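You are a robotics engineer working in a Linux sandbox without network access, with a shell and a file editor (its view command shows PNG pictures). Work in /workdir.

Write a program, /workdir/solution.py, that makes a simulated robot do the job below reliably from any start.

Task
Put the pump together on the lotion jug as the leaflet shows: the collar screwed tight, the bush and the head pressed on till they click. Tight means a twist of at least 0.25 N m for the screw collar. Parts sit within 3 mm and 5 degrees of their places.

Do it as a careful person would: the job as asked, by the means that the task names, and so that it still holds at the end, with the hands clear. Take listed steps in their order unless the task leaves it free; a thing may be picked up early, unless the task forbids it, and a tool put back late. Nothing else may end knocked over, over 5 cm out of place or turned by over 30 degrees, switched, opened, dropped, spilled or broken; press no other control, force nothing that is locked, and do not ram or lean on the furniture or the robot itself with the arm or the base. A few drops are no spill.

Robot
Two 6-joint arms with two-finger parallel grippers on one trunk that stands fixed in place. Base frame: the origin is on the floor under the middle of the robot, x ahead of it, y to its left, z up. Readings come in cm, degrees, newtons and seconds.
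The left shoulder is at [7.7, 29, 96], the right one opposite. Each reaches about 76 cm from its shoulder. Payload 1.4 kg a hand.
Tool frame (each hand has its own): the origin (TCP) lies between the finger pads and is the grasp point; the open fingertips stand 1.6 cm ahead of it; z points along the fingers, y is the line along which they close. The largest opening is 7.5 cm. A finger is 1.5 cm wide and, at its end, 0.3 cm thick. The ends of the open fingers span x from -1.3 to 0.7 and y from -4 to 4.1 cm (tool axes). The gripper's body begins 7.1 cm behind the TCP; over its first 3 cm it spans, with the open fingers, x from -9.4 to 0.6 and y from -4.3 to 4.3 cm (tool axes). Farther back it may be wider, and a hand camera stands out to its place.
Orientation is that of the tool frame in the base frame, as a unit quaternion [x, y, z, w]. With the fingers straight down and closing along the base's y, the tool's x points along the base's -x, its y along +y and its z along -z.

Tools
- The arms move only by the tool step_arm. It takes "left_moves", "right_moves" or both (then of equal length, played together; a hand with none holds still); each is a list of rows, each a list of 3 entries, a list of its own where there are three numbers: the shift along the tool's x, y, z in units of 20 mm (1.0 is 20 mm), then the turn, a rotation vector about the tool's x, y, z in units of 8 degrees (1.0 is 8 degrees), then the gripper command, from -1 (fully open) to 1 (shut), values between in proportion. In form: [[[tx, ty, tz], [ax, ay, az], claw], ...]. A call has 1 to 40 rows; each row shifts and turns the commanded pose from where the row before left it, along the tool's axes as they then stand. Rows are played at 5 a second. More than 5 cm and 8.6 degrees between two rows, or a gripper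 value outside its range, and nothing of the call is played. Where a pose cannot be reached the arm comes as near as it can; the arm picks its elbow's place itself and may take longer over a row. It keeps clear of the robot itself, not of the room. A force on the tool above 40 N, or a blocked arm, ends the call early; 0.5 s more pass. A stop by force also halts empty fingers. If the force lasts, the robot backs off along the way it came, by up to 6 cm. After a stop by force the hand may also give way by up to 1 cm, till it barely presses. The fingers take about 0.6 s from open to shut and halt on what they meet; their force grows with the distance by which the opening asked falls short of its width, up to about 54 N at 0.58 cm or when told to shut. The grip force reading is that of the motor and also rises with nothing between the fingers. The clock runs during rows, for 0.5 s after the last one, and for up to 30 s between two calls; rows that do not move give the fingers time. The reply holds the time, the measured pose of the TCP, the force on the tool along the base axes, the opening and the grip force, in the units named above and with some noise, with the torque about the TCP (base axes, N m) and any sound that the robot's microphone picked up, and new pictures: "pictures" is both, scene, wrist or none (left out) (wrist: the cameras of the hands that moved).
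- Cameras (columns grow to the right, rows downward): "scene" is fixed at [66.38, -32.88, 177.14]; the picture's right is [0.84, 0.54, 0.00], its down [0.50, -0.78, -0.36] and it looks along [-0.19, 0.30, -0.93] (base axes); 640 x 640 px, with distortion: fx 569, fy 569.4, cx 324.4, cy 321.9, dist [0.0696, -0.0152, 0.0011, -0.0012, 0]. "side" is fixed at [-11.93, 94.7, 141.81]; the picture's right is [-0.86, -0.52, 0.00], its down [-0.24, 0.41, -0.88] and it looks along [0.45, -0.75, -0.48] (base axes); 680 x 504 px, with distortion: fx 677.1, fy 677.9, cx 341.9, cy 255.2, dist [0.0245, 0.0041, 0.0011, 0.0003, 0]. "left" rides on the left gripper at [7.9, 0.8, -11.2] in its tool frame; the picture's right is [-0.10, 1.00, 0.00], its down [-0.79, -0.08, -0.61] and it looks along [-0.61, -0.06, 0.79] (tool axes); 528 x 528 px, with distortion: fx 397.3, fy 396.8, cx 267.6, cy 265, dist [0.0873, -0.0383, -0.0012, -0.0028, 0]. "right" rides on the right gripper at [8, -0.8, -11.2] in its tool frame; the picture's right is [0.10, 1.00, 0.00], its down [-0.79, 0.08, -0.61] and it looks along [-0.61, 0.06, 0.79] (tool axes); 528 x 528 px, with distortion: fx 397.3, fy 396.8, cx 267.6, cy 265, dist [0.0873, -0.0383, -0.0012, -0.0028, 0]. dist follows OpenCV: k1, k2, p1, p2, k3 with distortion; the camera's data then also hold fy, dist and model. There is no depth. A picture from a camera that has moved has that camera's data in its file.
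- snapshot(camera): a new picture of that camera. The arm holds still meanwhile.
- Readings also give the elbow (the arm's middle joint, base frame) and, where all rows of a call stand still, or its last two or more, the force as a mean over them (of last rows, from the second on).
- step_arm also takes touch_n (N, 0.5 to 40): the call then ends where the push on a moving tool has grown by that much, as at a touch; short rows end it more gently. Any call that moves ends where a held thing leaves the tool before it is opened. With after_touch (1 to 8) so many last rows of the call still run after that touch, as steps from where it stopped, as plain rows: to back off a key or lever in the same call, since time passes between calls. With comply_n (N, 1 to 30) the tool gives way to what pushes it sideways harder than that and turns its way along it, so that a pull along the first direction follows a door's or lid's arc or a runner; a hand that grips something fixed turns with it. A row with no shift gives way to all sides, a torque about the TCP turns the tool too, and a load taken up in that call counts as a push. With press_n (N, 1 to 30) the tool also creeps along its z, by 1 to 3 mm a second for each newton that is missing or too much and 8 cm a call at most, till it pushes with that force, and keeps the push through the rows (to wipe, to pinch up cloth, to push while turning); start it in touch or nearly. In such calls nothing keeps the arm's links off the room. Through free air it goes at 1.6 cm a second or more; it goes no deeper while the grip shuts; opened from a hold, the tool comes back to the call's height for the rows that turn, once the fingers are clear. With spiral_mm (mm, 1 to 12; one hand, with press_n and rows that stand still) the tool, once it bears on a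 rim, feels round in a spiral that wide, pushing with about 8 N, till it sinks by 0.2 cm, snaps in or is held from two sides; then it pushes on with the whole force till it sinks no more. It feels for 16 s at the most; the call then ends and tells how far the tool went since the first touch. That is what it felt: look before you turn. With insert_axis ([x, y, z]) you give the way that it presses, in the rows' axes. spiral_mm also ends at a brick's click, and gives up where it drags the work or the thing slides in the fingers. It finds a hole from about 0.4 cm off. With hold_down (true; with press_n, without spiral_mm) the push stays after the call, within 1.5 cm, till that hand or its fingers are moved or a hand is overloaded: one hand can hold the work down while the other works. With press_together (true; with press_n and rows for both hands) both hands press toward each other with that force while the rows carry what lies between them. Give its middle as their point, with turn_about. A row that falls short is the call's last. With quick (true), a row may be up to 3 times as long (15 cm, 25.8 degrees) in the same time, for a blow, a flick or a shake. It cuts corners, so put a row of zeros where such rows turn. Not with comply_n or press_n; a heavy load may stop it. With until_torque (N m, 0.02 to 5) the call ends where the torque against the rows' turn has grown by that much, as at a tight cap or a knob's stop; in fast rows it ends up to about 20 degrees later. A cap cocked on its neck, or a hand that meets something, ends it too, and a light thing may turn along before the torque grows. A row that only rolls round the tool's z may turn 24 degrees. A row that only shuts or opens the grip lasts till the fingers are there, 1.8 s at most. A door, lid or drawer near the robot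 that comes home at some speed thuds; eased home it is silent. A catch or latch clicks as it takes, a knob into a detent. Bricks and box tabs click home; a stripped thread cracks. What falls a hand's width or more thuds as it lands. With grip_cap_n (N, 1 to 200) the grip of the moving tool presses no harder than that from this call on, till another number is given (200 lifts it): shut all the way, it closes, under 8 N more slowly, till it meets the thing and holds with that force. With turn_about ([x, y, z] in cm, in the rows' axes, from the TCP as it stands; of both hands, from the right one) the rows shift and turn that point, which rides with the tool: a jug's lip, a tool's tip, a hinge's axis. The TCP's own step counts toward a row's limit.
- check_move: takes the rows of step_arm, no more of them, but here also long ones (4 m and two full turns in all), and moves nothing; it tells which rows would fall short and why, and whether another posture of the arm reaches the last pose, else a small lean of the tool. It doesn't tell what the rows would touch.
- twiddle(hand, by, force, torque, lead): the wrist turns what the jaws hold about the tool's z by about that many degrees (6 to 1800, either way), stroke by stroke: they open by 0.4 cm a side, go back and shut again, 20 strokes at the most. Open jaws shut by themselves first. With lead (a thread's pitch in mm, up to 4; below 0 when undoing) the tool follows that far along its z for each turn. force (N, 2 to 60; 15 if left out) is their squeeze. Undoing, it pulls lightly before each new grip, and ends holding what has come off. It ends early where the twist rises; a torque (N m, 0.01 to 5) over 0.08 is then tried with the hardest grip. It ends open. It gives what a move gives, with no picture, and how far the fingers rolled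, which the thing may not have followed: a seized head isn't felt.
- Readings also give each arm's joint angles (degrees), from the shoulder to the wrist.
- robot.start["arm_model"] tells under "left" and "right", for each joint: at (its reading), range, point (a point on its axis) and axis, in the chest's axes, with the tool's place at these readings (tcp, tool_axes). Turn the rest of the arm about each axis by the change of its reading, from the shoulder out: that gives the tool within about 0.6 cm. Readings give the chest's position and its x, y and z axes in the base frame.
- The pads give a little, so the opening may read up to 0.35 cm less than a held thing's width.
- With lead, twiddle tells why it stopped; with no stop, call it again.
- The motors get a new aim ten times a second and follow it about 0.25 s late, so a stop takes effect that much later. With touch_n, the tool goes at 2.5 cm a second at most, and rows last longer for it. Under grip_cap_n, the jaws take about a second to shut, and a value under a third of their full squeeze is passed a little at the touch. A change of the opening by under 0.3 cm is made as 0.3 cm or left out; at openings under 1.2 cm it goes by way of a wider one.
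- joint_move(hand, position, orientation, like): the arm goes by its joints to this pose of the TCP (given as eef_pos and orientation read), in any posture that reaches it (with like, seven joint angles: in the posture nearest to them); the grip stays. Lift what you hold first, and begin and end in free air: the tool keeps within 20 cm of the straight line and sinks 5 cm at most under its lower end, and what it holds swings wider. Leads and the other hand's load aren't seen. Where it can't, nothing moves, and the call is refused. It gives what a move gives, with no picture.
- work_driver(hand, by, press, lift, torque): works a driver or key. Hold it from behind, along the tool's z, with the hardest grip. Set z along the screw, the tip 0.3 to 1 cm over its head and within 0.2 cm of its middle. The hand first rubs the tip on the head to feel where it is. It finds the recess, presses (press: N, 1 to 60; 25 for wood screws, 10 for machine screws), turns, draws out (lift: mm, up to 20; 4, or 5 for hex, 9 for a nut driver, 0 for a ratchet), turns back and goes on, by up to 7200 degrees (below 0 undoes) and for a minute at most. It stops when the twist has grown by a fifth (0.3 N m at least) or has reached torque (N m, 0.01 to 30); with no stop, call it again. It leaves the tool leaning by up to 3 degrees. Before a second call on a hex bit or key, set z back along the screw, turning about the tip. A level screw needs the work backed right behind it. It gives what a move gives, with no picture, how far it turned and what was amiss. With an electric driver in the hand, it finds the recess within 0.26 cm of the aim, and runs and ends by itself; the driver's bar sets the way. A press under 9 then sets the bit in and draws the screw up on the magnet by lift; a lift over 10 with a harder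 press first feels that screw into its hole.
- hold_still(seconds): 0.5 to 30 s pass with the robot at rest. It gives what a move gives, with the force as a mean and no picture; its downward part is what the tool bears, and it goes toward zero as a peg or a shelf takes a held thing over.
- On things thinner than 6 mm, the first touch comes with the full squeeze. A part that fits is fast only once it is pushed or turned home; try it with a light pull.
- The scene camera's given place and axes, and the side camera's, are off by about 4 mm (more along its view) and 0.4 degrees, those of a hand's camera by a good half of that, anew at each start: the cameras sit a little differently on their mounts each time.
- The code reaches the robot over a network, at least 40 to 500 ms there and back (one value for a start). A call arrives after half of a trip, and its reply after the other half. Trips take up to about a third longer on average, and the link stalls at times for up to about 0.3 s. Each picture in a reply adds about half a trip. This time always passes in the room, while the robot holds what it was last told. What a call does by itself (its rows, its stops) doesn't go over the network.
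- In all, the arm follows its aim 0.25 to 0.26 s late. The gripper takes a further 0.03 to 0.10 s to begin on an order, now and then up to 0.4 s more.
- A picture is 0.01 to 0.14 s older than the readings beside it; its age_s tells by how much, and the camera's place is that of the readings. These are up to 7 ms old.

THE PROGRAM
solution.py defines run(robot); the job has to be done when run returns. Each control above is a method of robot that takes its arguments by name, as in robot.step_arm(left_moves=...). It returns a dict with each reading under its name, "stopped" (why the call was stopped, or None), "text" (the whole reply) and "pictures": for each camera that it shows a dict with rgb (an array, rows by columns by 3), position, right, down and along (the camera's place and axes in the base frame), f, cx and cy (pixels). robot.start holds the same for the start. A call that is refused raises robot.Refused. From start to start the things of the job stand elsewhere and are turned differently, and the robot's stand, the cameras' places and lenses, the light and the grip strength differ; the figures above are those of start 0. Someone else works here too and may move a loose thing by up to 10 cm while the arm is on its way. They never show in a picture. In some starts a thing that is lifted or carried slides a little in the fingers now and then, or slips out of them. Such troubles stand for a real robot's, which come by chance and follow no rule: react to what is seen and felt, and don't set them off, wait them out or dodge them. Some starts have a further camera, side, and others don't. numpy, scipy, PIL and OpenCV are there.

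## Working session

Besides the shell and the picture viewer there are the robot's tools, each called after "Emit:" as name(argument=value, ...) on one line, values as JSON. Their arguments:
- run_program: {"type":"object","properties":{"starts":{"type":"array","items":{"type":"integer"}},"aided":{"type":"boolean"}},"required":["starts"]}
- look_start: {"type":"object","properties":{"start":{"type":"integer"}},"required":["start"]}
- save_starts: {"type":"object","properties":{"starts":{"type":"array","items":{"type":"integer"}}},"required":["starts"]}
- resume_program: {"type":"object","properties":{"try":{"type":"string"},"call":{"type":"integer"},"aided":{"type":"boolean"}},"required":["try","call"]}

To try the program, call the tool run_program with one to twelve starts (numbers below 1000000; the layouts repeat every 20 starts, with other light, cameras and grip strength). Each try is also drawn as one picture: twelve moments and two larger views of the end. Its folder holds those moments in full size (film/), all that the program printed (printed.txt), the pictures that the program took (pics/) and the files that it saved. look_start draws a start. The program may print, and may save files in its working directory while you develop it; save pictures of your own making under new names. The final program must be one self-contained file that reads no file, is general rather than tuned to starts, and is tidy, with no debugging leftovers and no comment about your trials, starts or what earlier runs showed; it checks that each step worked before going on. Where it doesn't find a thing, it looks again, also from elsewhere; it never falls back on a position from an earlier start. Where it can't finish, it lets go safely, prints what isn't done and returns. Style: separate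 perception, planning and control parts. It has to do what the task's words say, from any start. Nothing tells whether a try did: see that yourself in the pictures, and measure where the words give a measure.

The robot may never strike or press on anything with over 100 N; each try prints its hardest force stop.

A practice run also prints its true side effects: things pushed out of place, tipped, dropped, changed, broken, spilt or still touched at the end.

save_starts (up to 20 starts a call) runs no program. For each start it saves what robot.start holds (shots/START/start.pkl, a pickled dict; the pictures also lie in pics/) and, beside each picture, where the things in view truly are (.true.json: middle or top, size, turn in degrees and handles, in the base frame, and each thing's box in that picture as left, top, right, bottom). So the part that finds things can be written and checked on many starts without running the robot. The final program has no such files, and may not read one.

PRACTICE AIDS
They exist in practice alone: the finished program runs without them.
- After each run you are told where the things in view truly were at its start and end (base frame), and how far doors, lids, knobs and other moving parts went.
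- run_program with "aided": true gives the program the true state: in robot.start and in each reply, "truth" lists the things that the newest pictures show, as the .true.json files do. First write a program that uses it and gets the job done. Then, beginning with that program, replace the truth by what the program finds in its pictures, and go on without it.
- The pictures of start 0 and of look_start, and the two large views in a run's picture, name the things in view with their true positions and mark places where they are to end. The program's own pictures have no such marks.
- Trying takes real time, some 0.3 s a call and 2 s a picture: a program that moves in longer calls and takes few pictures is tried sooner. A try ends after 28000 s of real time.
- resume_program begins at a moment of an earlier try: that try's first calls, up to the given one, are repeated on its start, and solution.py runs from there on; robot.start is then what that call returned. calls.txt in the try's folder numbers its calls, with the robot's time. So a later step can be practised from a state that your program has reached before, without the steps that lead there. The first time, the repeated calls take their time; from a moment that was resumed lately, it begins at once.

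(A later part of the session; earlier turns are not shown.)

View /workdir/pics/sc0.png

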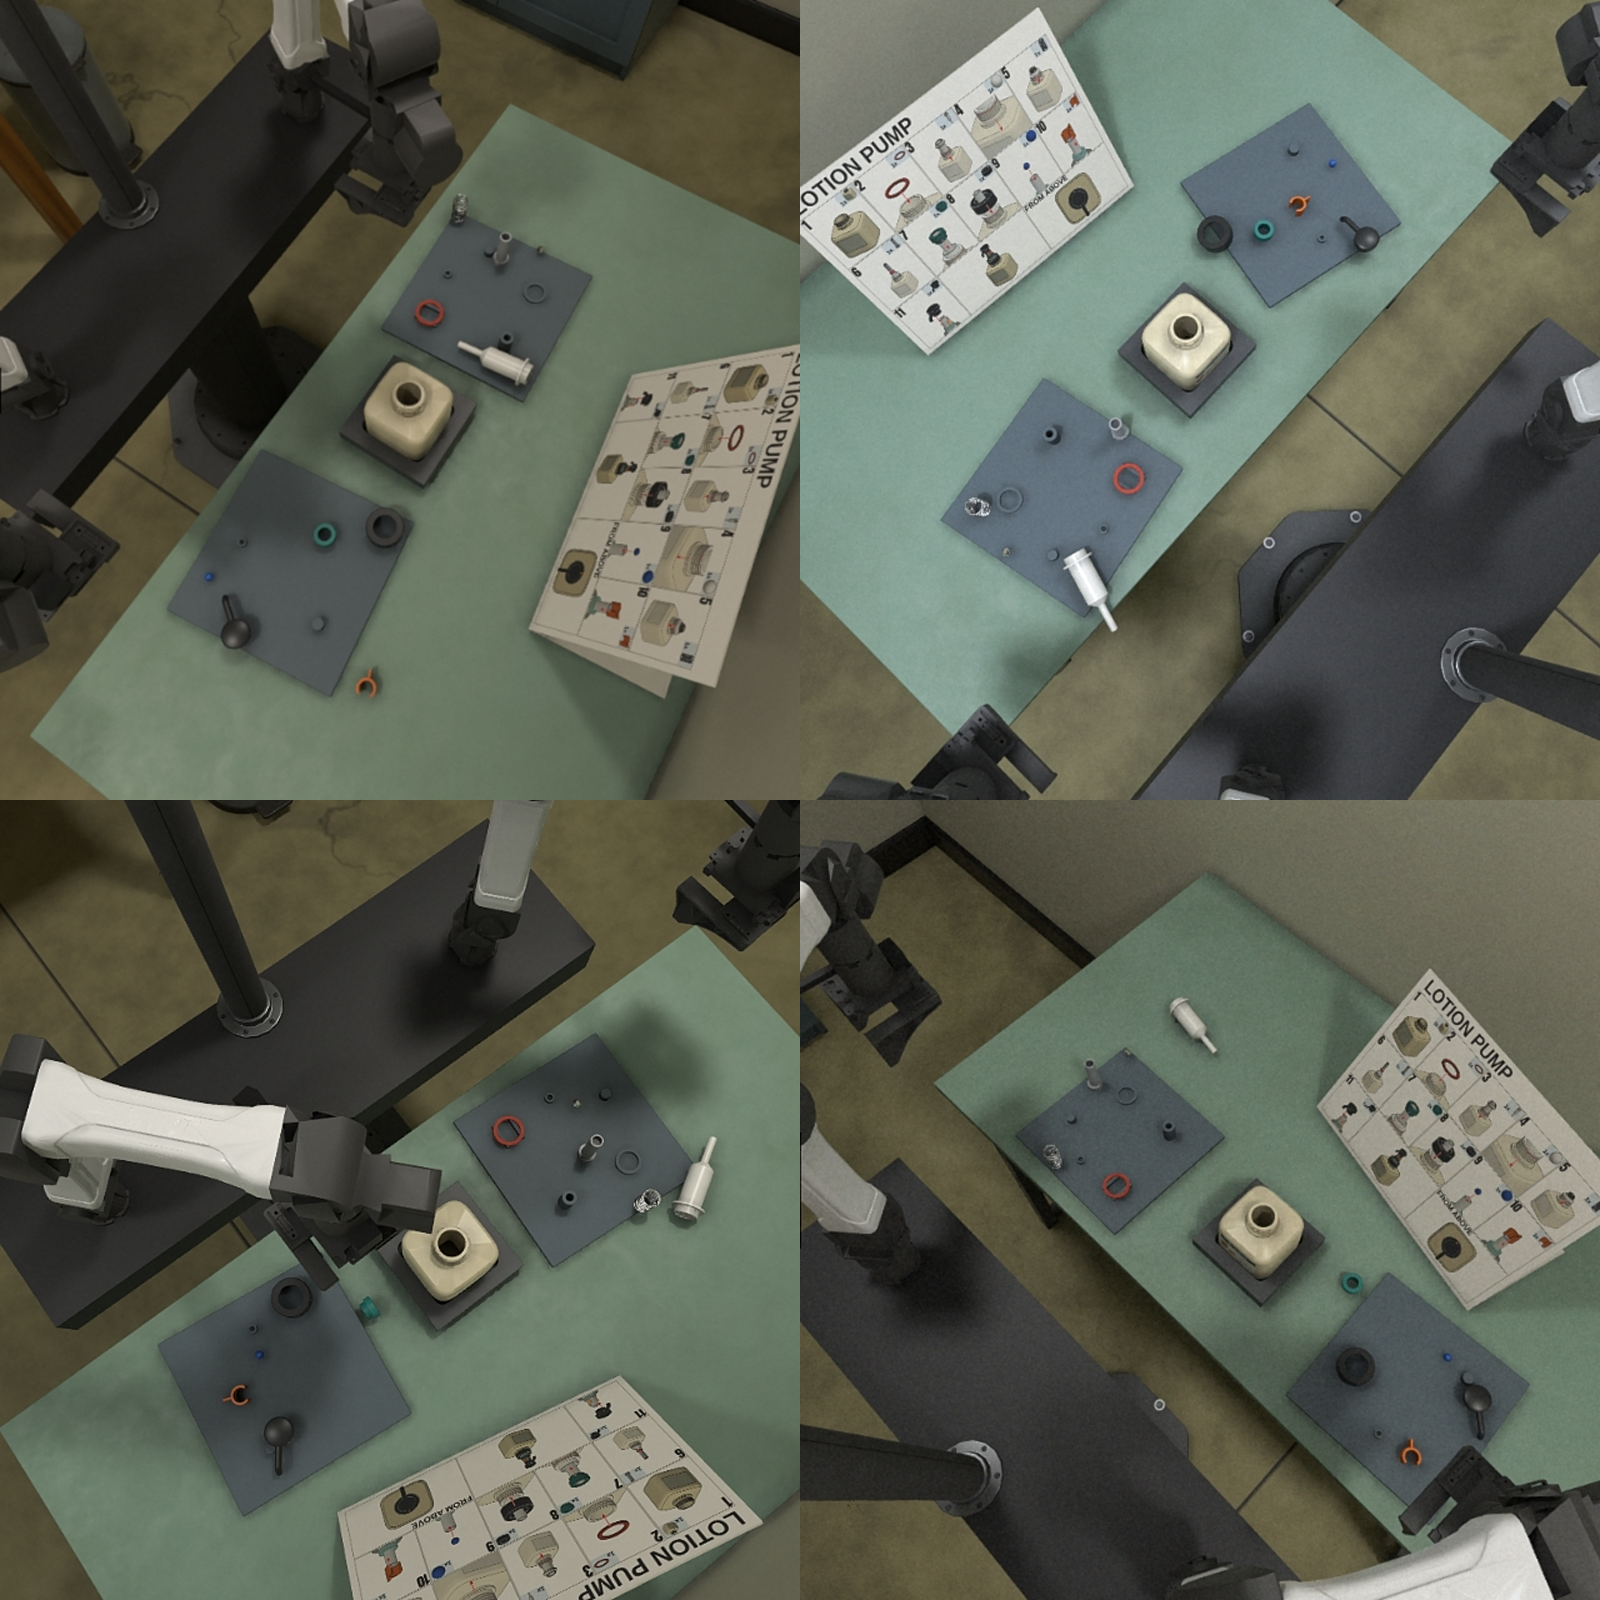

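```bash
cd /workdir; python3 - <<'E'
import json,glob
names=['neck gasket','pump barrel','steel ball','pump spring','pump piston','guide bush','screw collar','blue ball','lock clip','pump head','lotion jug','parts board']
D={}
for s in range(20):
    T={}
    for c in ['scene','left','right','side']:
        for t in json.load(open(f'shots/{s}/pics/000_{c}.true.json'))['things']:
            T[(t['name'],tuple(t['centre']))]=t
    D[s]=T
for n in names:
    print('==',n)
    for s in range(20):
        print('  ',s,[(t['centre'],t['yaw'],t['tilt']) for k,t in D[s].items() if k[0]==n])
print({k[0] for s in D for k in D[s]})
E
```

```text
== neck gasket
   0 [([40.5, 14.1, 75.7], -87.0, 0)]
   1 [([45.5, 12.4, 75.7], -81.0, 0)]
   2 [([28.4, 20.1, 75.7], -94.0, 0)]
   3 [([38.2, 20.4, 75.7], -91.0, 0)]
   4 [([39.4, 22.2, 75.7], -101.0, 0)]
   5 [([34.0, 29.8, 75.7], -96.0, 0)]
   6 [([36.0, 24.0, 75.7], -97.0, 0)]
   7 [([38.1, 21.9, 75.7], -94.0, 0)]
   8 [([44.9, 20.8, 75.7], -86.0, 0)]
   9 [([38.5, 21.2, 75.7], -88.0, 0)]
   10 [([29.5, 18.5, 75.7], -100.0, 0)]
   11 [([47.3, 19.1, 75.7], -85.0, 0)]
   12 [([41.2, 11.5, 75.7], -96.0, 0)]
   13 [([38.0, 32.0, 75.7], -108.0, 0)]
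   14 [([37.3, 23.1, 75.7], -89.0, 0)]
   15 [([41.7, 18.0, 75.7], -94.0, 0)]
   16 [([35.4, 17.3, 75.7], -94.0, 0)]
   17 [([33.1, 25.3, 75.7], -100.0, 0)]
   18 [([45.4, 5.2, 75.7], -93.0, 0)]
   19 [([44.4, 7.6, 75.7], -100.0, 0)]
== pump barrel
   0 [([53.3, 12.4, 76.5], 94.0, 84)]
   1 [([38.0, 27.2, 76.5], 72.0, 84)]
   2 [([49.9, 37.2, 76.4], 31.0, 92)]
   3 [([69.6, 33.0, 75.7], 173.0, 84)]
   4 [([60.7, 30.1, 76.4], -57.0, 83)]
   5 [([57.2, 43.8, 75.8], 76.0, 85)]
   6 [([44.1, 28.6, 76.5], 105.0, 84)]
   7 [([57.8, 16.8, 76.4], -80.0, 83)]
   8 [([76.9, 30.4, 75.7], 159.0, 84)]
   9 [([47.4, 25.2, 76.5], 97.0, 84)]
   10 [([47.0, 18.6, 76.4], 60.0, 90)]
   11 [([64.9, 14.9, 76.4], -143.0, 83)]
   12 [([48.2, 20.6, 76.5], 64.0, 84)]
   13 [([51.3, 23.6, 76.5], 125.0, 84)]
   14 [([54.9, 31.6, 76.4], 128.0, 90)]
   15 [([62.6, 29.5, 76.4], 122.0, 92)]
   16 [([53.9, 15.9, 76.4], 122.0, 91)]
   17 [([40.0, 33.8, 76.5], -18.0, 84)]
   18 [([50.9, 29.3, 75.8], -53.0, 85)]
   19 [([60.7, 4.9, 76.5], -43.0, 84)]
== steel ball
   0 [([49.6, 34.1, 75.5], -85.0, 0)]
   1 [([51.3, 31.7, 75.5], -58.0, 0)]
   2 [([31.1, 30.6, 75.5], -147.0, 0)]
   3 [([57.3, 38.2, 75.5], -23.0, 0)]
   4 [([34.6, 25.7, 75.5], 74.0, 0)]
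   5 [([37.2, 40.6, 75.5], 71.0, 0)]
   6 [([54.5, 27.8, 75.5], 71.0, 0)]
   7 [([42.3, 18.5, 75.5], 163.0, 0)]
   8 [([62.5, 22.9, 75.5], -8.0, 0)]
   9 [([58.1, 14.9, 74.7], -51.0, 0)]
   10 [([40.5, 24.5, 75.5], 129.0, 0)]
   11 [([53.7, 12.7, 74.7], 162.0, 0)]
   12 [([50.0, 14.4, 75.5], -95.0, 0)]
   13 [([46.9, 40.8, 75.5], -27.0, 0)]
   14 [([51.9, 18.9, 75.5], 115.0, 0)]
   15 [([59.9, 20.0, 75.5], -21.0, 0)]
   16 [([48.4, 33.9, 75.5], 108.0, 0)]
   17 [([53.0, 17.4, 74.7], -32.0, 0)]
   18 [([62.4, 20.6, 75.5], 137.0, 0)]
   19 [([65.7, 24.8, 74.7], 11.0, 0)]
== pump spring
   0 [([34.6, 32.7, 77.0], -92.0, 0)]
   1 [([58.5, 29.9, 77.0], 47.0, 0)]
   2 [([48.3, 28.7, 77.0], 16.0, 0)]
   3 [([34.1, 31.2, 77.0], -97.0, 0)]
   4 [([40.6, 27.6, 77.0], -95.0, 0)]
   5 [([50.5, 19.8, 75.2], 173.0, 90)]
   6 [([36.0, 29.4, 77.0], -79.0, 0)]
   7 [([54.3, 25.7, 77.0], -1.0, 0)]
   8 [([49.6, 28.0, 77.0], -166.0, 0)]
   9 [([57.3, 22.4, 77.0], -113.0, 0)]
   10 [([43.6, 32.9, 77.0], 96.0, 0)]
   11 [([37.5, 32.3, 75.2], -74.0, 90)]
   12 [([62.6, 2.4, 75.2], -108.0, 90)]
   13 [([53.1, 42.3, 77.0], -161.0, 0)]
   14 [([33.7, 34.4, 77.0], 42.0, 0)]
   15 [([46.2, 7.2, 76.2], -152.0, 0)]
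   16 [([35.8, 31.6, 77.0], -80.0, 0)]
   17 [([30.5, 34.4, 77.0], -170.0, 0)]
   18 [([54.1, 12.7, 77.0], 165.0, 0)]
   19 [([49.4, 12.7, 77.0], -65.0, 0)]
== pump piston
   0 [([44.9, 29.1, 78.3], 63.0, 0)]
   1 [([51.4, 8.1, 78.3], 15.0, 0)]
   2 [([37.7, 27.1, 78.3], -4.0, 0)]
   3 [([49.0, 37.6, 78.3], 34.0, 0)]
   4 [([46.0, 25.6, 78.3], 149.0, 0)]
   5 [([39.6, 33.7, 78.3], -108.0, 0)]
   6 [([52.3, 18.9, 78.3], -106.0, 0)]
   7 [([41.1, 34.5, 78.3], 139.0, 0)]
   8 [([40.5, 35.2, 78.3], 40.0, 0)]
   9 [([55.7, 32.3, 78.3], 180.0, 0)]
   10 [([44.6, 10.3, 78.3], 119.0, 0)]
   11 [([43.7, 32.2, 78.3], 109.0, 0)]
   12 [([61.4, 28.0, 78.3], 124.0, 0)]
   13 [([44.4, 28.2, 78.3], -38.0, 0)]
   14 [([29.1, 12.9, 77.5], -168.0, 0)]
   15 [([43.3, 28.2, 78.3], -73.0, 0)]
   16 [([61.4, 34.0, 75.1], 85.0, 94)]
   17 [([30.1, 39.7, 78.3], 9.0, 0)]
   18 [([42.4, 19.1, 78.3], -91.0, 0)]
   19 [([44.3, 19.7, 78.3], 106.0, 0)]
== guide bush
   0 [([47.0, -24.0, 75.7], 98.0, 0)]
   1 [([56.7, -30.4, 75.7], 63.0, 0)]
   2 [([36.9, -11.2, 75.6], 178.0, 90)]
   3 [([52.7, -18.2, 74.9], 100.0, 0)]
   4 [([54.6, -18.5, 75.7], 126.0, 0)]
   5 [([28.6, -20.5, 75.5], 81.0, 68)]
   6 [([40.6, -20.0, 75.3], 119.0, 24)]
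   7 [([37.2, -19.7, 75.7], -23.0, 0)]
   8 [([40.0, -34.5, 75.7], -76.0, 0)]
   9 [([60.8, -20.3, 75.7], -108.0, 0)]
   10 [([27.1, -30.8, 75.7], -11.0, 0)]
   11 [([41.8, -17.9, 75.3], -86.0, 21)]
   12 [([36.0, -26.5, 75.7], -35.0, 0)]
   13 [([45.3, -12.9, 75.7], -34.0, 0)]
   14 [([32.7, -21.3, 75.7], 140.0, 0)]
   15 [([44.0, -23.2, 75.7], -1.0, 0)]
   16 [([45.2, -20.7, 75.7], 122.0, 0)]
   17 [([35.0, -12.0, 75.5], 31.0, 68)]
   18 [([41.9, -31.3, 75.7], 89.0, 0)]
   19 [([63.5, -28.7, 75.7], -14.0, 0)]
== screw collar
   0 [([53.6, -18.5, 75.9], 55.0, 0)]
   1 [([62.0, -24.9, 75.8], -103.0, 16)]
   2 [([29.3, -18.8, 75.9], 73.0, 0)]
   3 [([42.9, -26.7, 75.9], 25.0, 0)]
   4 [([61.5, -17.9, 75.6], 179.0, 10)]
   5 [([55.5, -34.3, 75.7], 176.0, 12)]
   6 [([50.0, -19.8, 75.8], -69.0, 16)]
   7 [([46.7, -18.4, 75.8], 28.0, 15)]
   8 [([40.6, -26.2, 75.8], -41.0, 15)]
   9 [([42.7, -23.1, 75.9], 149.0, 0)]
   10 [([30.8, -48.9, 75.9], 134.0, 0)]
   11 [([38.5, -39.6, 75.7], -4.0, 13)]
   12 [([47.6, -24.6, 75.9], -170.0, 0)]
   13 [([54.6, -10.0, 75.8], 113.0, 16)]
   14 [([51.8, -26.4, 75.9], 121.0, 0)]
   15 [([56.0, -25.3, 75.9], -94.0, 0)]
   16 [([29.4, -31.3, 75.9], -173.0, 18)]
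   17 [([49.5, -19.8, 75.9], 18.0, 0)]
   18 [([49.6, -30.8, 75.9], 12.0, 0)]
   19 [([45.7, -31.5, 75.9], 84.0, 0)]
== blue ball
   0 [([36.7, -37.3, 75.4], -35.0, 0)]
   1 [([56.3, -46.8, 75.4], -99.0, 0)]
   2 [([32.8, -26.8, 75.4], 0.0, 0)]
   3 [([53.8, -35.6, 75.4], -73.0, 0)]
   4 [([39.8, -36.9, 75.4], -20.0, 0)]
   5 [([37.9, -17.3, 75.4], -177.0, 0)]
   6 [([37.2, -40.5, 75.4], -159.0, 0)]
   7 [([58.4, -30.0, 74.6], -58.0, 0)]
   8 [([41.4, -39.3, 75.4], -84.0, 0)]
   9 [([43.3, -38.1, 75.4], -124.0, 0)]
   10 [([34.5, -34.5, 75.4], 44.0, 0)]
   11 [([62.8, -39.5, 75.4], 171.0, 0)]
   12 [([35.8, -43.7, 75.4], -63.0, 0)]
   13 [([53.7, -22.7, 75.4], 148.0, 0)]
   14 [([37.9, -27.5, 75.4], 165.0, 0)]
   15 [([51.9, -40.3, 75.4], 175.0, 0)]
   16 [([32.4, -38.4, 75.4], -112.0, 0)]
   17 [([32.6, -35.0, 75.4], -111.0, 0)]
   18 [([52.1, -39.2, 75.4], -5.0, 0)]
   19 [([41.7, -49.2, 75.4], 26.0, 0)]
== lock clip
   0 [([62.8, -36.6, 75.0], 19.0, 0)]
   1 [([55.4, -37.9, 75.8], 166.0, 0)]
   2 [([35.5, -32.3, 75.8], 159.0, 0)]
   3 [([39.3, -39.7, 75.8], -52.0, 0)]
   4 [([48.3, -31.1, 75.8], -72.0, 0)]
   5 [([45.3, -21.7, 75.8], 95.0, 0)]
   6 [([46.2, -31.6, 75.8], 147.0, 0)]
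   7 [([33.7, -40.1, 75.8], -40.0, 0)]
   8 [([50.3, -30.3, 75.8], -150.0, 0)]
   9 [([49.8, -32.3, 75.8], 170.0, 0)]
   10 [([34.1, -40.5, 75.8], -152.0, 0)]
   11 [([66.5, -34.4, 75.3], -7.0, 31)]
   12 [([52.1, -33.4, 75.8], 80.0, 0)]
   13 [([35.7, -25.9, 75.8], -159.0, 0)]
   14 [([25.7, -31.2, 75.0], -77.0, 0)]
   15 [([54.8, -44.7, 75.8], 4.0, 0)]
   16 [([35.9, -27.5, 75.8], -15.0, 0)]
   17 [([33.4, -30.9, 75.8], 114.0, 0)]
   18 [([64.4, -49.0, 75.6], 111.0, 23)]
   19 [([49.3, -46.1, 75.8], -100.0, 0)]
== pump head
   0 [([43.3, -40.1, 76.2], -123.0, 0)]
   1 [([45.5, -39.9, 76.2], 84.0, 0)]
   2 [([44.2, -31.2, 76.2], 54.0, 0)]
   3 [([50.1, -43.2, 76.2], -46.0, 0)]
   4 [([58.1, -34.6, 76.2], 42.0, 0)]
   5 [([55.5, -22.6, 75.4], -87.0, 0)]
   6 [([54.7, -28.1, 76.2], -88.0, 0)]
   7 [([53.9, -40.7, 76.2], -171.0, 0)]
   8 [([68.5, -35.4, 75.3], 114.0, 70)]
   9 [([50.1, -39.4, 76.2], -113.0, 0)]
   10 [([51.0, -42.9, 76.2], 136.0, 0)]
   11 [([53.1, -37.2, 76.2], 19.0, 0)]
   12 [([45.3, -42.2, 76.2], 156.0, 0)]
   13 [([44.4, -20.7, 76.2], 59.0, 0)]
   14 [([51.6, -35.5, 76.2], 35.0, 0)]
   15 [([61.5, -45.2, 76.2], 18.0, 0)]
   16 [([58.3, -33.7, 75.4], -177.0, 0)]
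   17 [([53.7, -31.2, 76.2], -109.0, 0)]
   18 [([46.6, -42.3, 76.2], 153.0, 0)]
   19 [([60.1, -50.7, 76.2], -127.0, 0)]
== lotion jug
   0 [([47.5, -3.0, 80.9], -90.0, 0)]
   1 []
   2 [([37.5, 2.0, 80.9], -90.0, 0)]
   3 []
   4 []
   5 [([42.5, 7.0, 80.9], -90.0, 0)]
   6 [([42.5, -3.0, 80.9], -90.0, 0)]
   7 []
   8 [([52.5, -3.0, 80.9], -90.0, 0)]
   9 []
   10 [([37.5, -8.0, 80.9], -90.0, 0)]
   11 []
   12 [([47.5, -8.0, 80.9], -90.0, 0)]
   13 [([42.5, 7.0, 80.9], -90.0, 0)]
   14 [([42.5, -3.0, 80.9], -90.0, 0)]
   15 [([47.5, -8.0, 80.9], -90.0, 0)]
   16 [([42.5, -3.0, 80.9], -90.0, 0)]
   17 [([42.5, 2.0, 80.9], -90.0, 0)]
   18 [([52.5, -13.0, 80.9], -90.0, 0)]
   19 []
== parts board
   0 [([47.0, 21.5, 76.1], -87.0, 0), ([45.4, -29.6, 75.0], -83.0, 0)]
   1 [([57.1, -37.4, 75.0], -104.0, 0), ([51.3, 20.4, 76.1], -81.0, 0)]
   2 [([37.4, -26.0, 75.0], -97.0, 0), ([35.9, 26.6, 76.1], -94.0, 0)]
   3 [([46.1, -34.3, 75.0], -88.0, 0), ([45.3, 27.3, 76.1], -91.0, 0)]
   4 [([48.7, -31.1, 75.0], -87.0, 0), ([47.5, 27.8, 76.1], -101.0, 0)]
   5 [([41.7, 36.1, 76.1], -96.0, 0), ([43.0, -22.2, 75.0], -92.0, 0)]
   6 [([48.3, -33.3, 75.0], -86.0, 0), ([43.8, 30.1, 76.1], -97.0, 0)]
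   7 [([42.5, -32.0, 75.0], -90.0, 0), ([45.5, 28.4, 76.1], -94.0, 0)]
   8 [([52.2, -35.6, 75.0], -104.0, 0), ([51.4, 28.2, 76.1], -86.0, 0)]
   9 [([47.2, -29.0, 75.0], -96.0, 0), ([45.3, 28.4, 76.1], -88.0, 0)]
   10 [([37.6, 24.2, 76.1], -100.0, 0), ([38.2, -36.9, 75.0], -86.0, 0)]
   11 [([52.5, -32.0, 75.0], -90.0, 0), ([53.7, 26.6, 76.1], -85.0, 0)]
   12 [([45.8, -36.5, 75.0], -93.0, 0), ([48.9, 17.8, 76.1], -96.0, 0)]
   13 [([46.8, 36.5, 76.1], -108.0, 0), ([47.4, -21.8, 75.0], -105.0, 0)]
   14 [([44.2, 30.2, 76.1], -89.0, 0), ([41.3, -30.8, 75.0], -99.0, 0)]
   15 [([49.1, 24.6, 76.1], -94.0, 0), ([53.5, -33.9, 75.0], -94.0, 0)]
   16 [([42.8, 23.8, 76.1], -94.0, 0), ([42.5, -32.0, 75.0], -90.0, 0)]
   17 [([41.2, 31.0, 76.1], -100.0, 0), ([41.7, -25.9, 75.0], -84.0, 0)]
   18 [([50.3, -40.8, 75.0], -85.0, 0), ([52.8, 11.8, 76.1], -93.0, 0)]
   19 [([51.8, -41.0, 75.0], -89.0, 0)]
{'neck gasket', 'pump head', 'screw collar', 'jug holder', 'pump barrel', 'pump spring', 'pump piston', 'steel ball', 'blue ball', 'guide bush', 'lotion jug', 'lock clip', 'leaflet', 'parts board'}
```

View /workdir/pics/sc1.png

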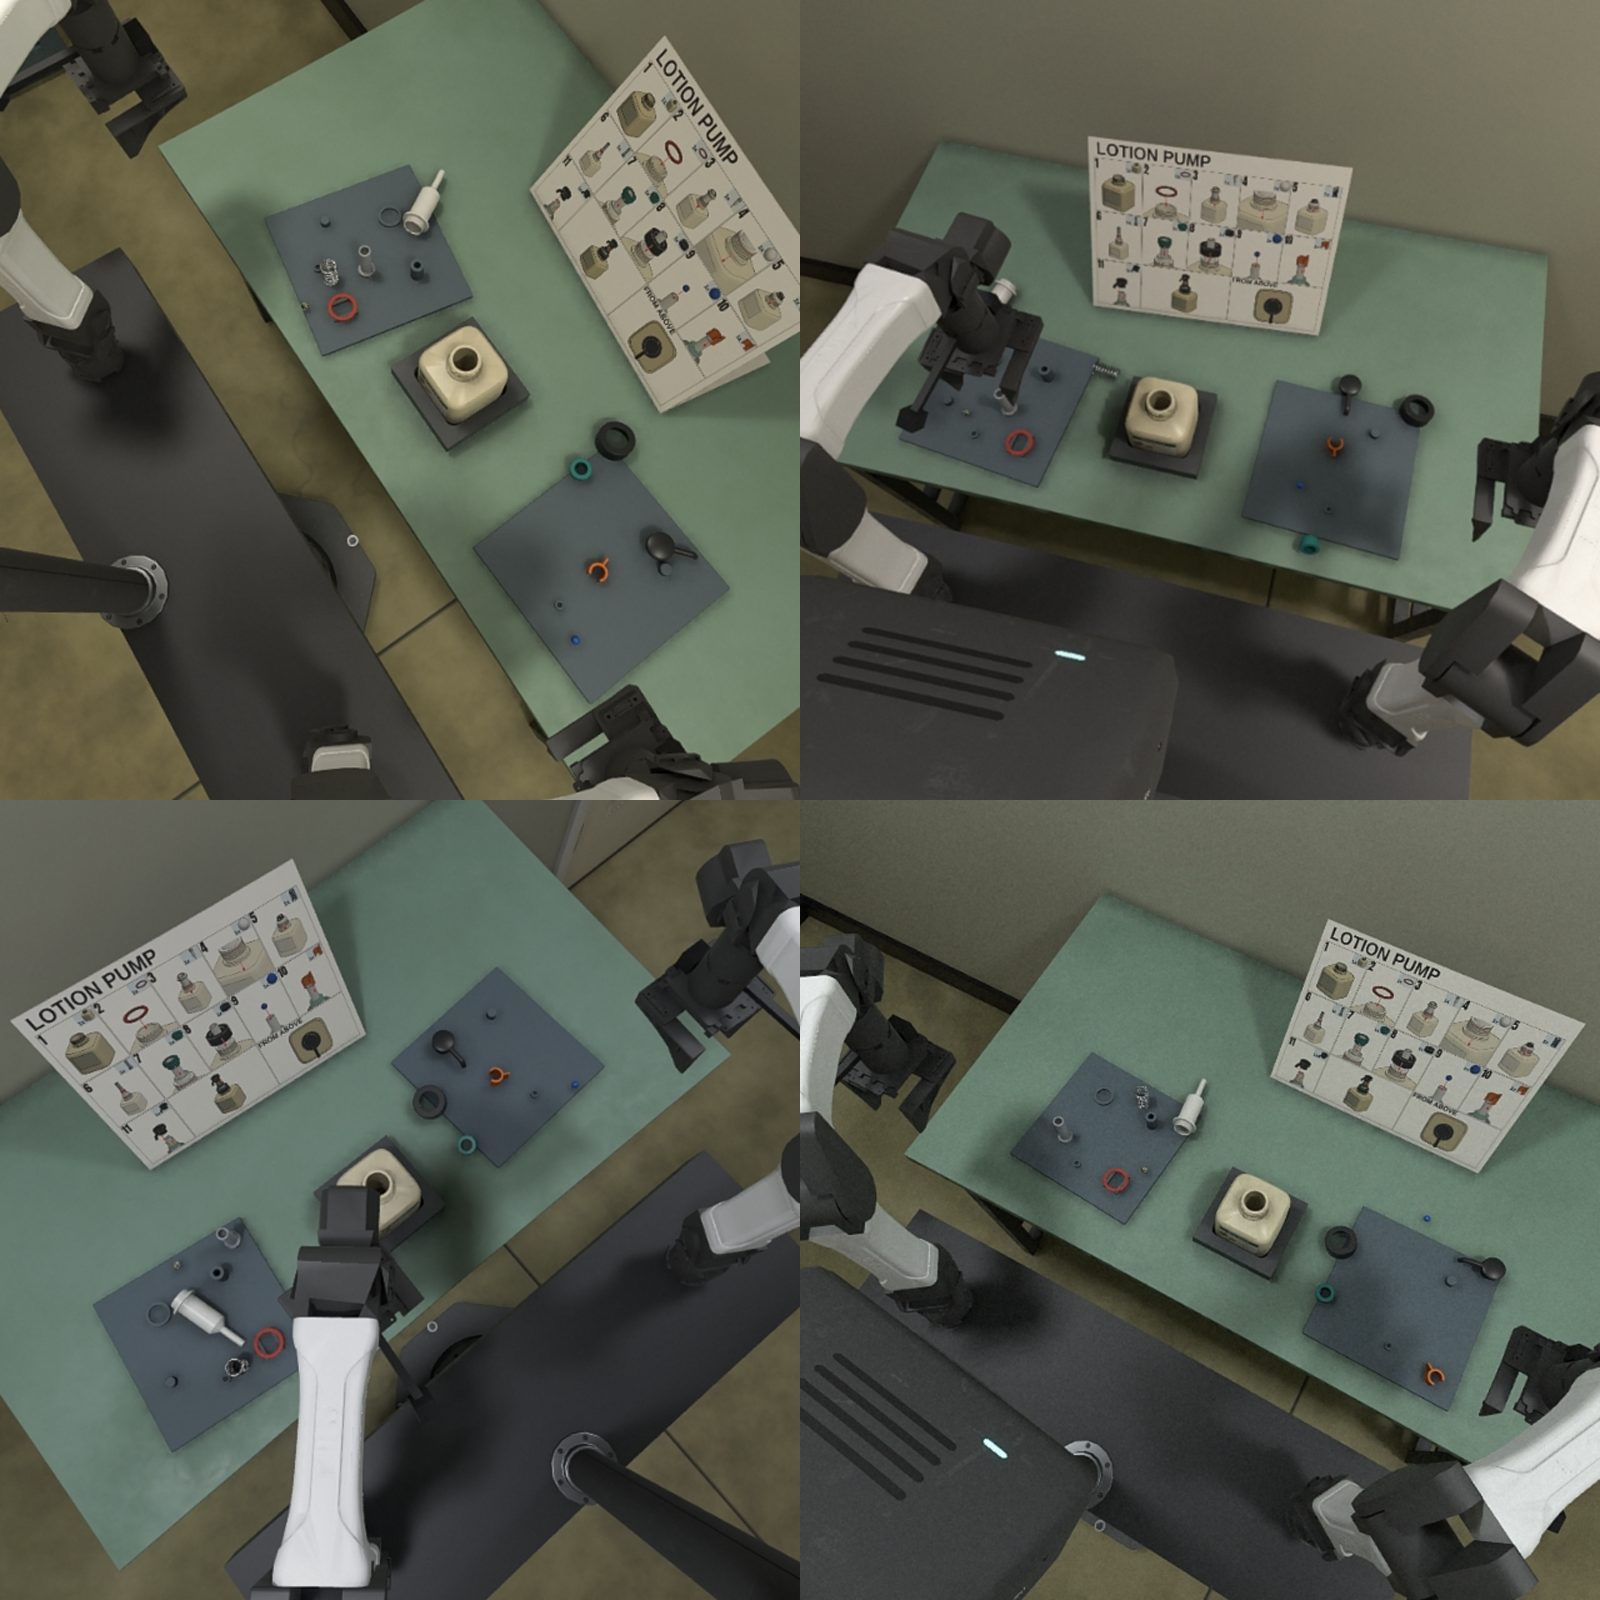

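View /workdir/pics/sc2.png

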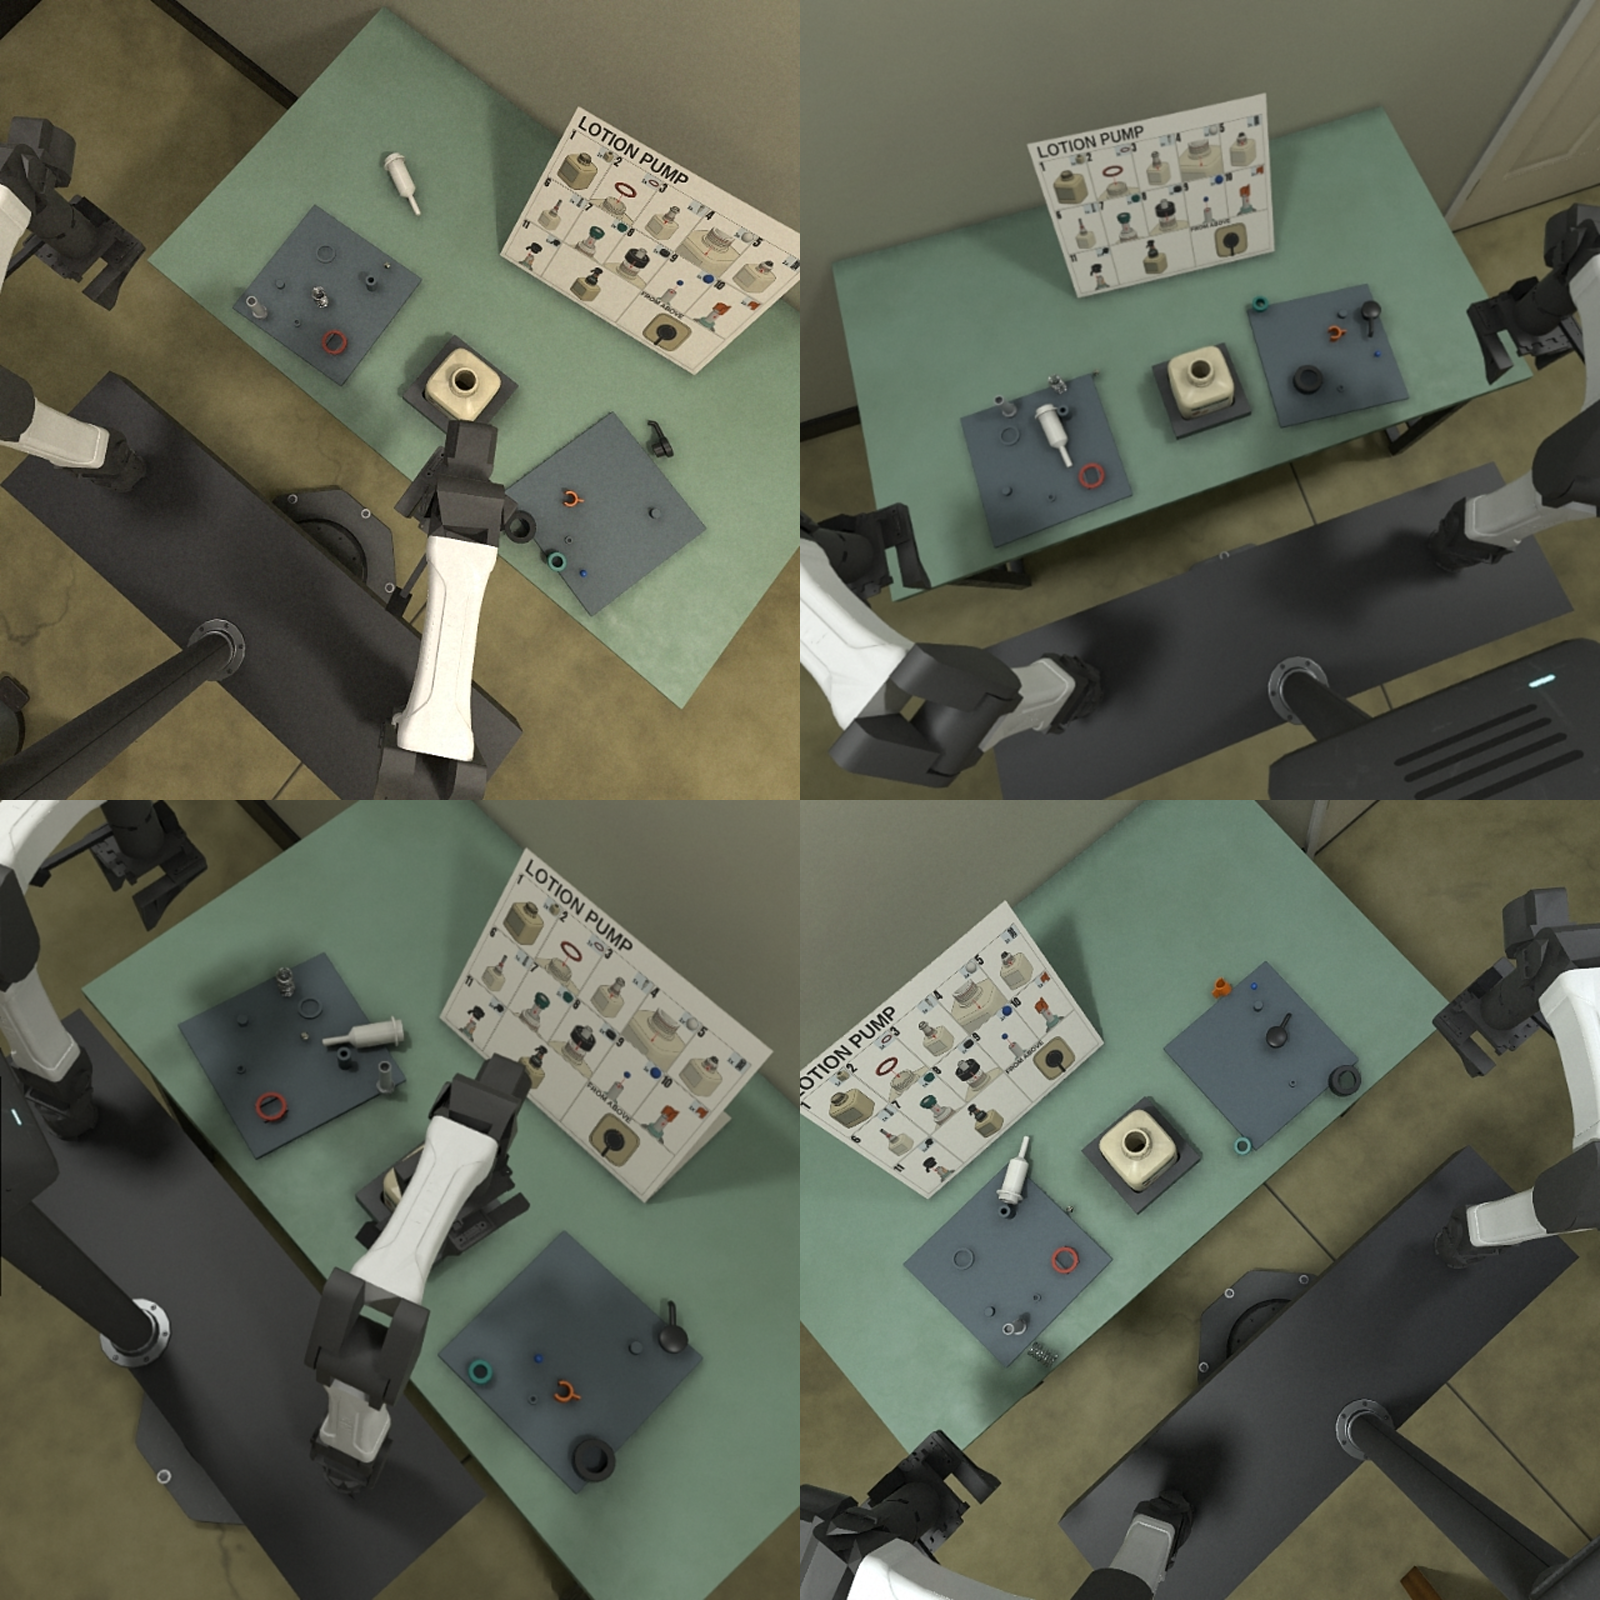

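```bash
cd /workdir; python3 - <<'E'
import json,glob,pickle,numpy as np
for s in range(20):
    T={}
    for c in ['scene','left','right','side']:
        for t in json.load(open(f'shots/{s}/pics/000_{c}.true.json'))['things']:
            T[t['name']]=t
    st=pickle.load(open(f'shots/{s}/start.pkl','rb'))
    p=st['pictures']
    print(s,T.get('leaflet',{}).get('centre'),T.get('leaflet',{}).get('size'),T.get('leaflet',{}).get('yaw'),st['left_eef_pos'],st['right_eef_pos'],st['chest position'],p['scene']['position'],p['scene']['f'],p['left']['f'],p['right']['f'],list(p), st['left_orientation'])
E
```

```text
0 None None None [30.51, 14.0, 100.73] [26.79, -44.58, 100.65] [0.01, -0.01, 96.0] [ 66.38 -32.88 177.14] 569.0 397.3 397.3 ['scene', 'right', 'left', 'side'] [0.004, 1.0, 0.002, 0.004]
1 None None None [26.82, 44.83, 100.48] [25.24, -47.41, 100.73] [-0.01, 0.01, 95.99] [ 28.03  14.96 188.93] 615.4 397.3 397.3 ['scene', 'right', 'left', 'side'] [-0.005, 1.0, 0.003, -0.002]
2 None None None [23.58, 48.89, 100.63] [26.27, -8.17, 100.71] [-0.02, 0.01, 96.0] [ 46.63 -11.78 185.06] 625.9 397.3 397.3 ['scene', 'right', 'left', 'side'] [-0.003, 1.0, 0.005, -0.002]
3 None None None [24.27, 47.69, 103.31] [27.43, -44.01, 100.79] [-0.0, -0.0, 95.99] [ 14.86 -24.01 184.07] 571.7 397.3 397.3 ['scene', 'right', 'left', 'side'] [-0.005, 1.0, 0.004, 0.0]
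4 None None None [24.46, 47.98, 100.64] [27.38, -44.04, 100.6] [0.0, -0.01, 95.99] [ 21.62 -21.43 184.79] 601.2 397.3 397.3 ['scene', 'right', 'left', 'side'] [-0.004, 1.0, 0.003, -0.002]
5 None None None [32.6, 27.51, 100.75] [28.86, -41.43, 100.43] [0.01, -0.01, 96.0] [  3.07  -9.75 181.34] 538.8 397.3 397.3 ['scene', 'right', 'left', 'side'] [0.005, 1.0, 0.003, 0.003]
6 None None None [25.59, 9.88, 100.76] [26.95, -44.78, 100.66] [0.0, 0.0, 96.0] [ 22.68   9.3  180.41] 534.8 397.3 397.3 ['scene', 'right', 'left', 'side'] [0.004, 1.0, -0.001, 0.003]
7 None None None [24.97, 46.86, 100.48] [26.73, -44.9, 100.54] [-0.01, -0.01, 96.0] [  6.91 -12.75 184.32] 521.5 397.3 397.3 ['scene', 'right', 'left', 'side'] [-0.005, 1.0, 0.003, -0.002]
8 None None None [24.78, 47.32, 100.67] [30.46, -14.03, 100.75] [-0.0, -0.01, 95.99] [ 30.16  -9.49 188.9 ] 504.9 397.3 397.3 ['scene', 'right', 'left', 'side'] [-0.006, 1.0, 0.001, -0.004]
9 None None None [25.35, 46.75, 100.58] [26.46, -45.29, 100.6] [-0.01, -0.01, 96.0] [ 10.07   9.04 182.63] 474.2 397.3 397.3 ['scene', 'right', 'left', 'side'] [-0.004, 1.0, 0.002, -0.004]
10 [69.7, -6.0, 87.3] [42.0, 19.3, 26.5] -86.0 [28.71, 41.78, 100.69] [29.28, -16.09, 100.76] [-0.0, -0.0, 95.99] [  2.97 -43.89 216.25] 830.1 397.3 397.3 ['scene', 'right', 'left', 'side'] [-0.004, 1.0, 0.003, -0.004]
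11 None None None [26.63, 45.1, 100.68] [25.49, -47.2, 100.76] [-0.02, 0.01, 96.01] [ 27.7    4.76 188.9 ] 515.1 397.3 397.3 ['scene', 'right', 'left', 'side'] [-0.005, 1.0, 0.004, -0.002]
12 None None None [26.63, 45.38, 100.68] [29.01, -16.6, 100.76] [0.0, -0.0, 96.0] [ 29.15 -21.9  185.74] 620.0 397.3 397.3 ['scene', 'right', 'left', 'side'] [-0.004, 1.0, 0.002, -0.005]
13 None None None [31.07, 24.66, 103.23] [27.28, -1.65, 100.81] [-0.01, 0.01, 96.01] [ 59.64  14.02 182.67] 598.8 397.3 397.3 ['scene', 'right', 'left', 'side'] [0.005, 1.0, 0.003, 0.005]
14 None None None [25.73, 9.79, 100.59] [25.94, -8.8, 100.79] [0.01, -0.0, 95.99] [ 58.29 -22.32 180.53] 568.4 397.3 397.3 ['scene', 'right', 'left', 'side'] [0.005, 1.0, 0.003, 0.003]
15 None None None [26.44, 45.11, 100.75] [28.97, -16.6, 100.79] [0.01, -0.01, 95.99] [ 26.45  18.19 188.62] 574.7 397.3 397.3 ['scene', 'right', 'left', 'side'] [-0.004, 1.0, 0.003, -0.003]
16 None None None [28.65, 17.24, 100.74] [25.73, -9.46, 100.78] [0.01, 0.01, 96.0] [ 59.4   18.97 180.91] 577.8 397.3 397.3 ['scene', 'right', 'left', 'side'] [0.004, 1.0, -0.004, 0.003]
17 None None None [29.89, 15.37, 100.74] [27.87, -43.06, 100.66] [-0.0, 0.0, 96.0] [ 41.03  23.   187.13] 563.3 397.3 397.3 ['scene', 'right', 'left', 'side'] [0.005, 1.0, 0.001, 0.005]
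18 None None None [28.16, 42.88, 100.55] [29.91, -14.89, 100.78] [-0.02, -0.0, 95.99] [ 40.66   2.17 194.12] 542.5 397.3 397.3 ['scene', 'right', 'left', 'side'] [-0.005, 1.0, 0.003, -0.003]
19 None None None [27.92, 43.48, 100.52] [23.7, -48.24, 103.09] [-0.0, 0.0, 96.0] [ 34.54  -2.4  192.31] 475.9 397.3 397.3 ['scene', 'right', 'left', 'side'] [-0.004, 1.0, 0.004, -0.002]
```

```bash
mkdir -p /workdir/dev; cd /workdir; cat > dev/base.py <<'E'
import numpy as np, cv2, pickle, os, time, sys
from scipy.spatial.transform import Rotation as Rot
np.set_printoptions(precision=2, suppress=True, linewidth=200)
DOWN=np.diag([-1.,1,-1])
def Rz(d): return Rot.from_euler('z',d,degrees=True).as_matrix()
def Ry(d): return Rot.from_euler('y',d,degrees=True).as_matrix()
def Rx(d): return Rot.from_euler('x',d,degrees=True).as_matrix()
def rv(R): return np.degrees(Rot.from_matrix(R).as_rotvec())
def vr(v): return Rot.from_rotvec(np.radians(v)).as_matrix()
class Bot:
    def __init__(s,robot):
        s.r=robot; s.last=robot.start; s.g={'left':-1,'right':-1}; s.log=[]
    def pose(s,h):
        return np.array(s.last[h+'_eef_pos']),Rot.from_quat(s.last[h+'_orientation']).as_matrix()
    def rows(s,p0,R0,p1,R1,g,step=2.5,ang=7,n=None):
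        w=rv(R0.T@R1); d=p1-p0
        n=n or int(max(1,np.ceil(np.linalg.norm(d)/step),np.ceil(np.linalg.norm(w)/ang)))
        out=[];R=R0
        for i in range(n):
            out.append([list(R.T@d/n/2),list(w/n/8),g]); R=R@vr(w/n)
        return out
    def step(s,h,rows,**k):
        k.setdefault('pictures','none')
        for i in range(0,len(rows),40):
            s.last=s.r.step_arm(**{h+'_moves':[[[float(x) for x in a],[float(x) for x in b],float(c)] for a,b,c in rows[i:i+40]]},**k)
            if s.last['stopped']: print('STOP',s.last['stopped']); break
        return s.last
    def move(s,h,p,R,**k):
        p0,R0=s.pose(h); kk={a:k.pop(a) for a in ('step','ang','n') if a in k}
        s.step(h,s.rows(p0,R0,np.array(p,float),R,s.g[h],**kk),**k)
        p1,R1=s.pose(h)
        print('move',h,'t',s.last['time'],'aim',np.array(p,float),'err',p1-p,'rot',rv(R1@R.T),'F',s.last[h+'_force'],'q',s.last[h+'_joint angles'])
        return s.last
    def snap(s,c,name):
        r=s.r.snapshot(camera=c)
        s.log.append((name,c,{k:v for k,v in r.items()},{k:v for k,v in s.last.items() if k!='pictures'}))
        return r
    def save(s): pickle.dump(s.log,open('log.pkl','wb'))
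E
cat dev/base.py > solution.py; cat >> solution.py <<'E'
def run(robot):
    print(os.getcwd(), os.listdir('.'), sys.version, os.path.exists('/workdir/dev'), dir(robot))
    b=Bot(robot)
    b.move('left',[35,10,100],DOWN)
    print(b.last['text'])
    b.move('left',[35,10,100],DOWN)
    b.step('left',[[[0,0,0],[0,0,0],-1]]); print(b.pose('left'))
    b.step('left',[[[0,0,0],[0,0,0],-1]]); print(b.pose('left'))
    R=Ry(-45)@DOWN
    for y in (10,-1,-12):
        b.move('left',[66,y,97],R)
        r=b.snap('left','leaf')
    print(r['text'],r.keys())
    for y in (-14,-6,2,10):
        b.move('left',[69,y,89],R)
        r=b.snap('left','leaf')
    b.move('left',[45,20,100],DOWN)
    b.save()
E
```

```text
(no output)
```

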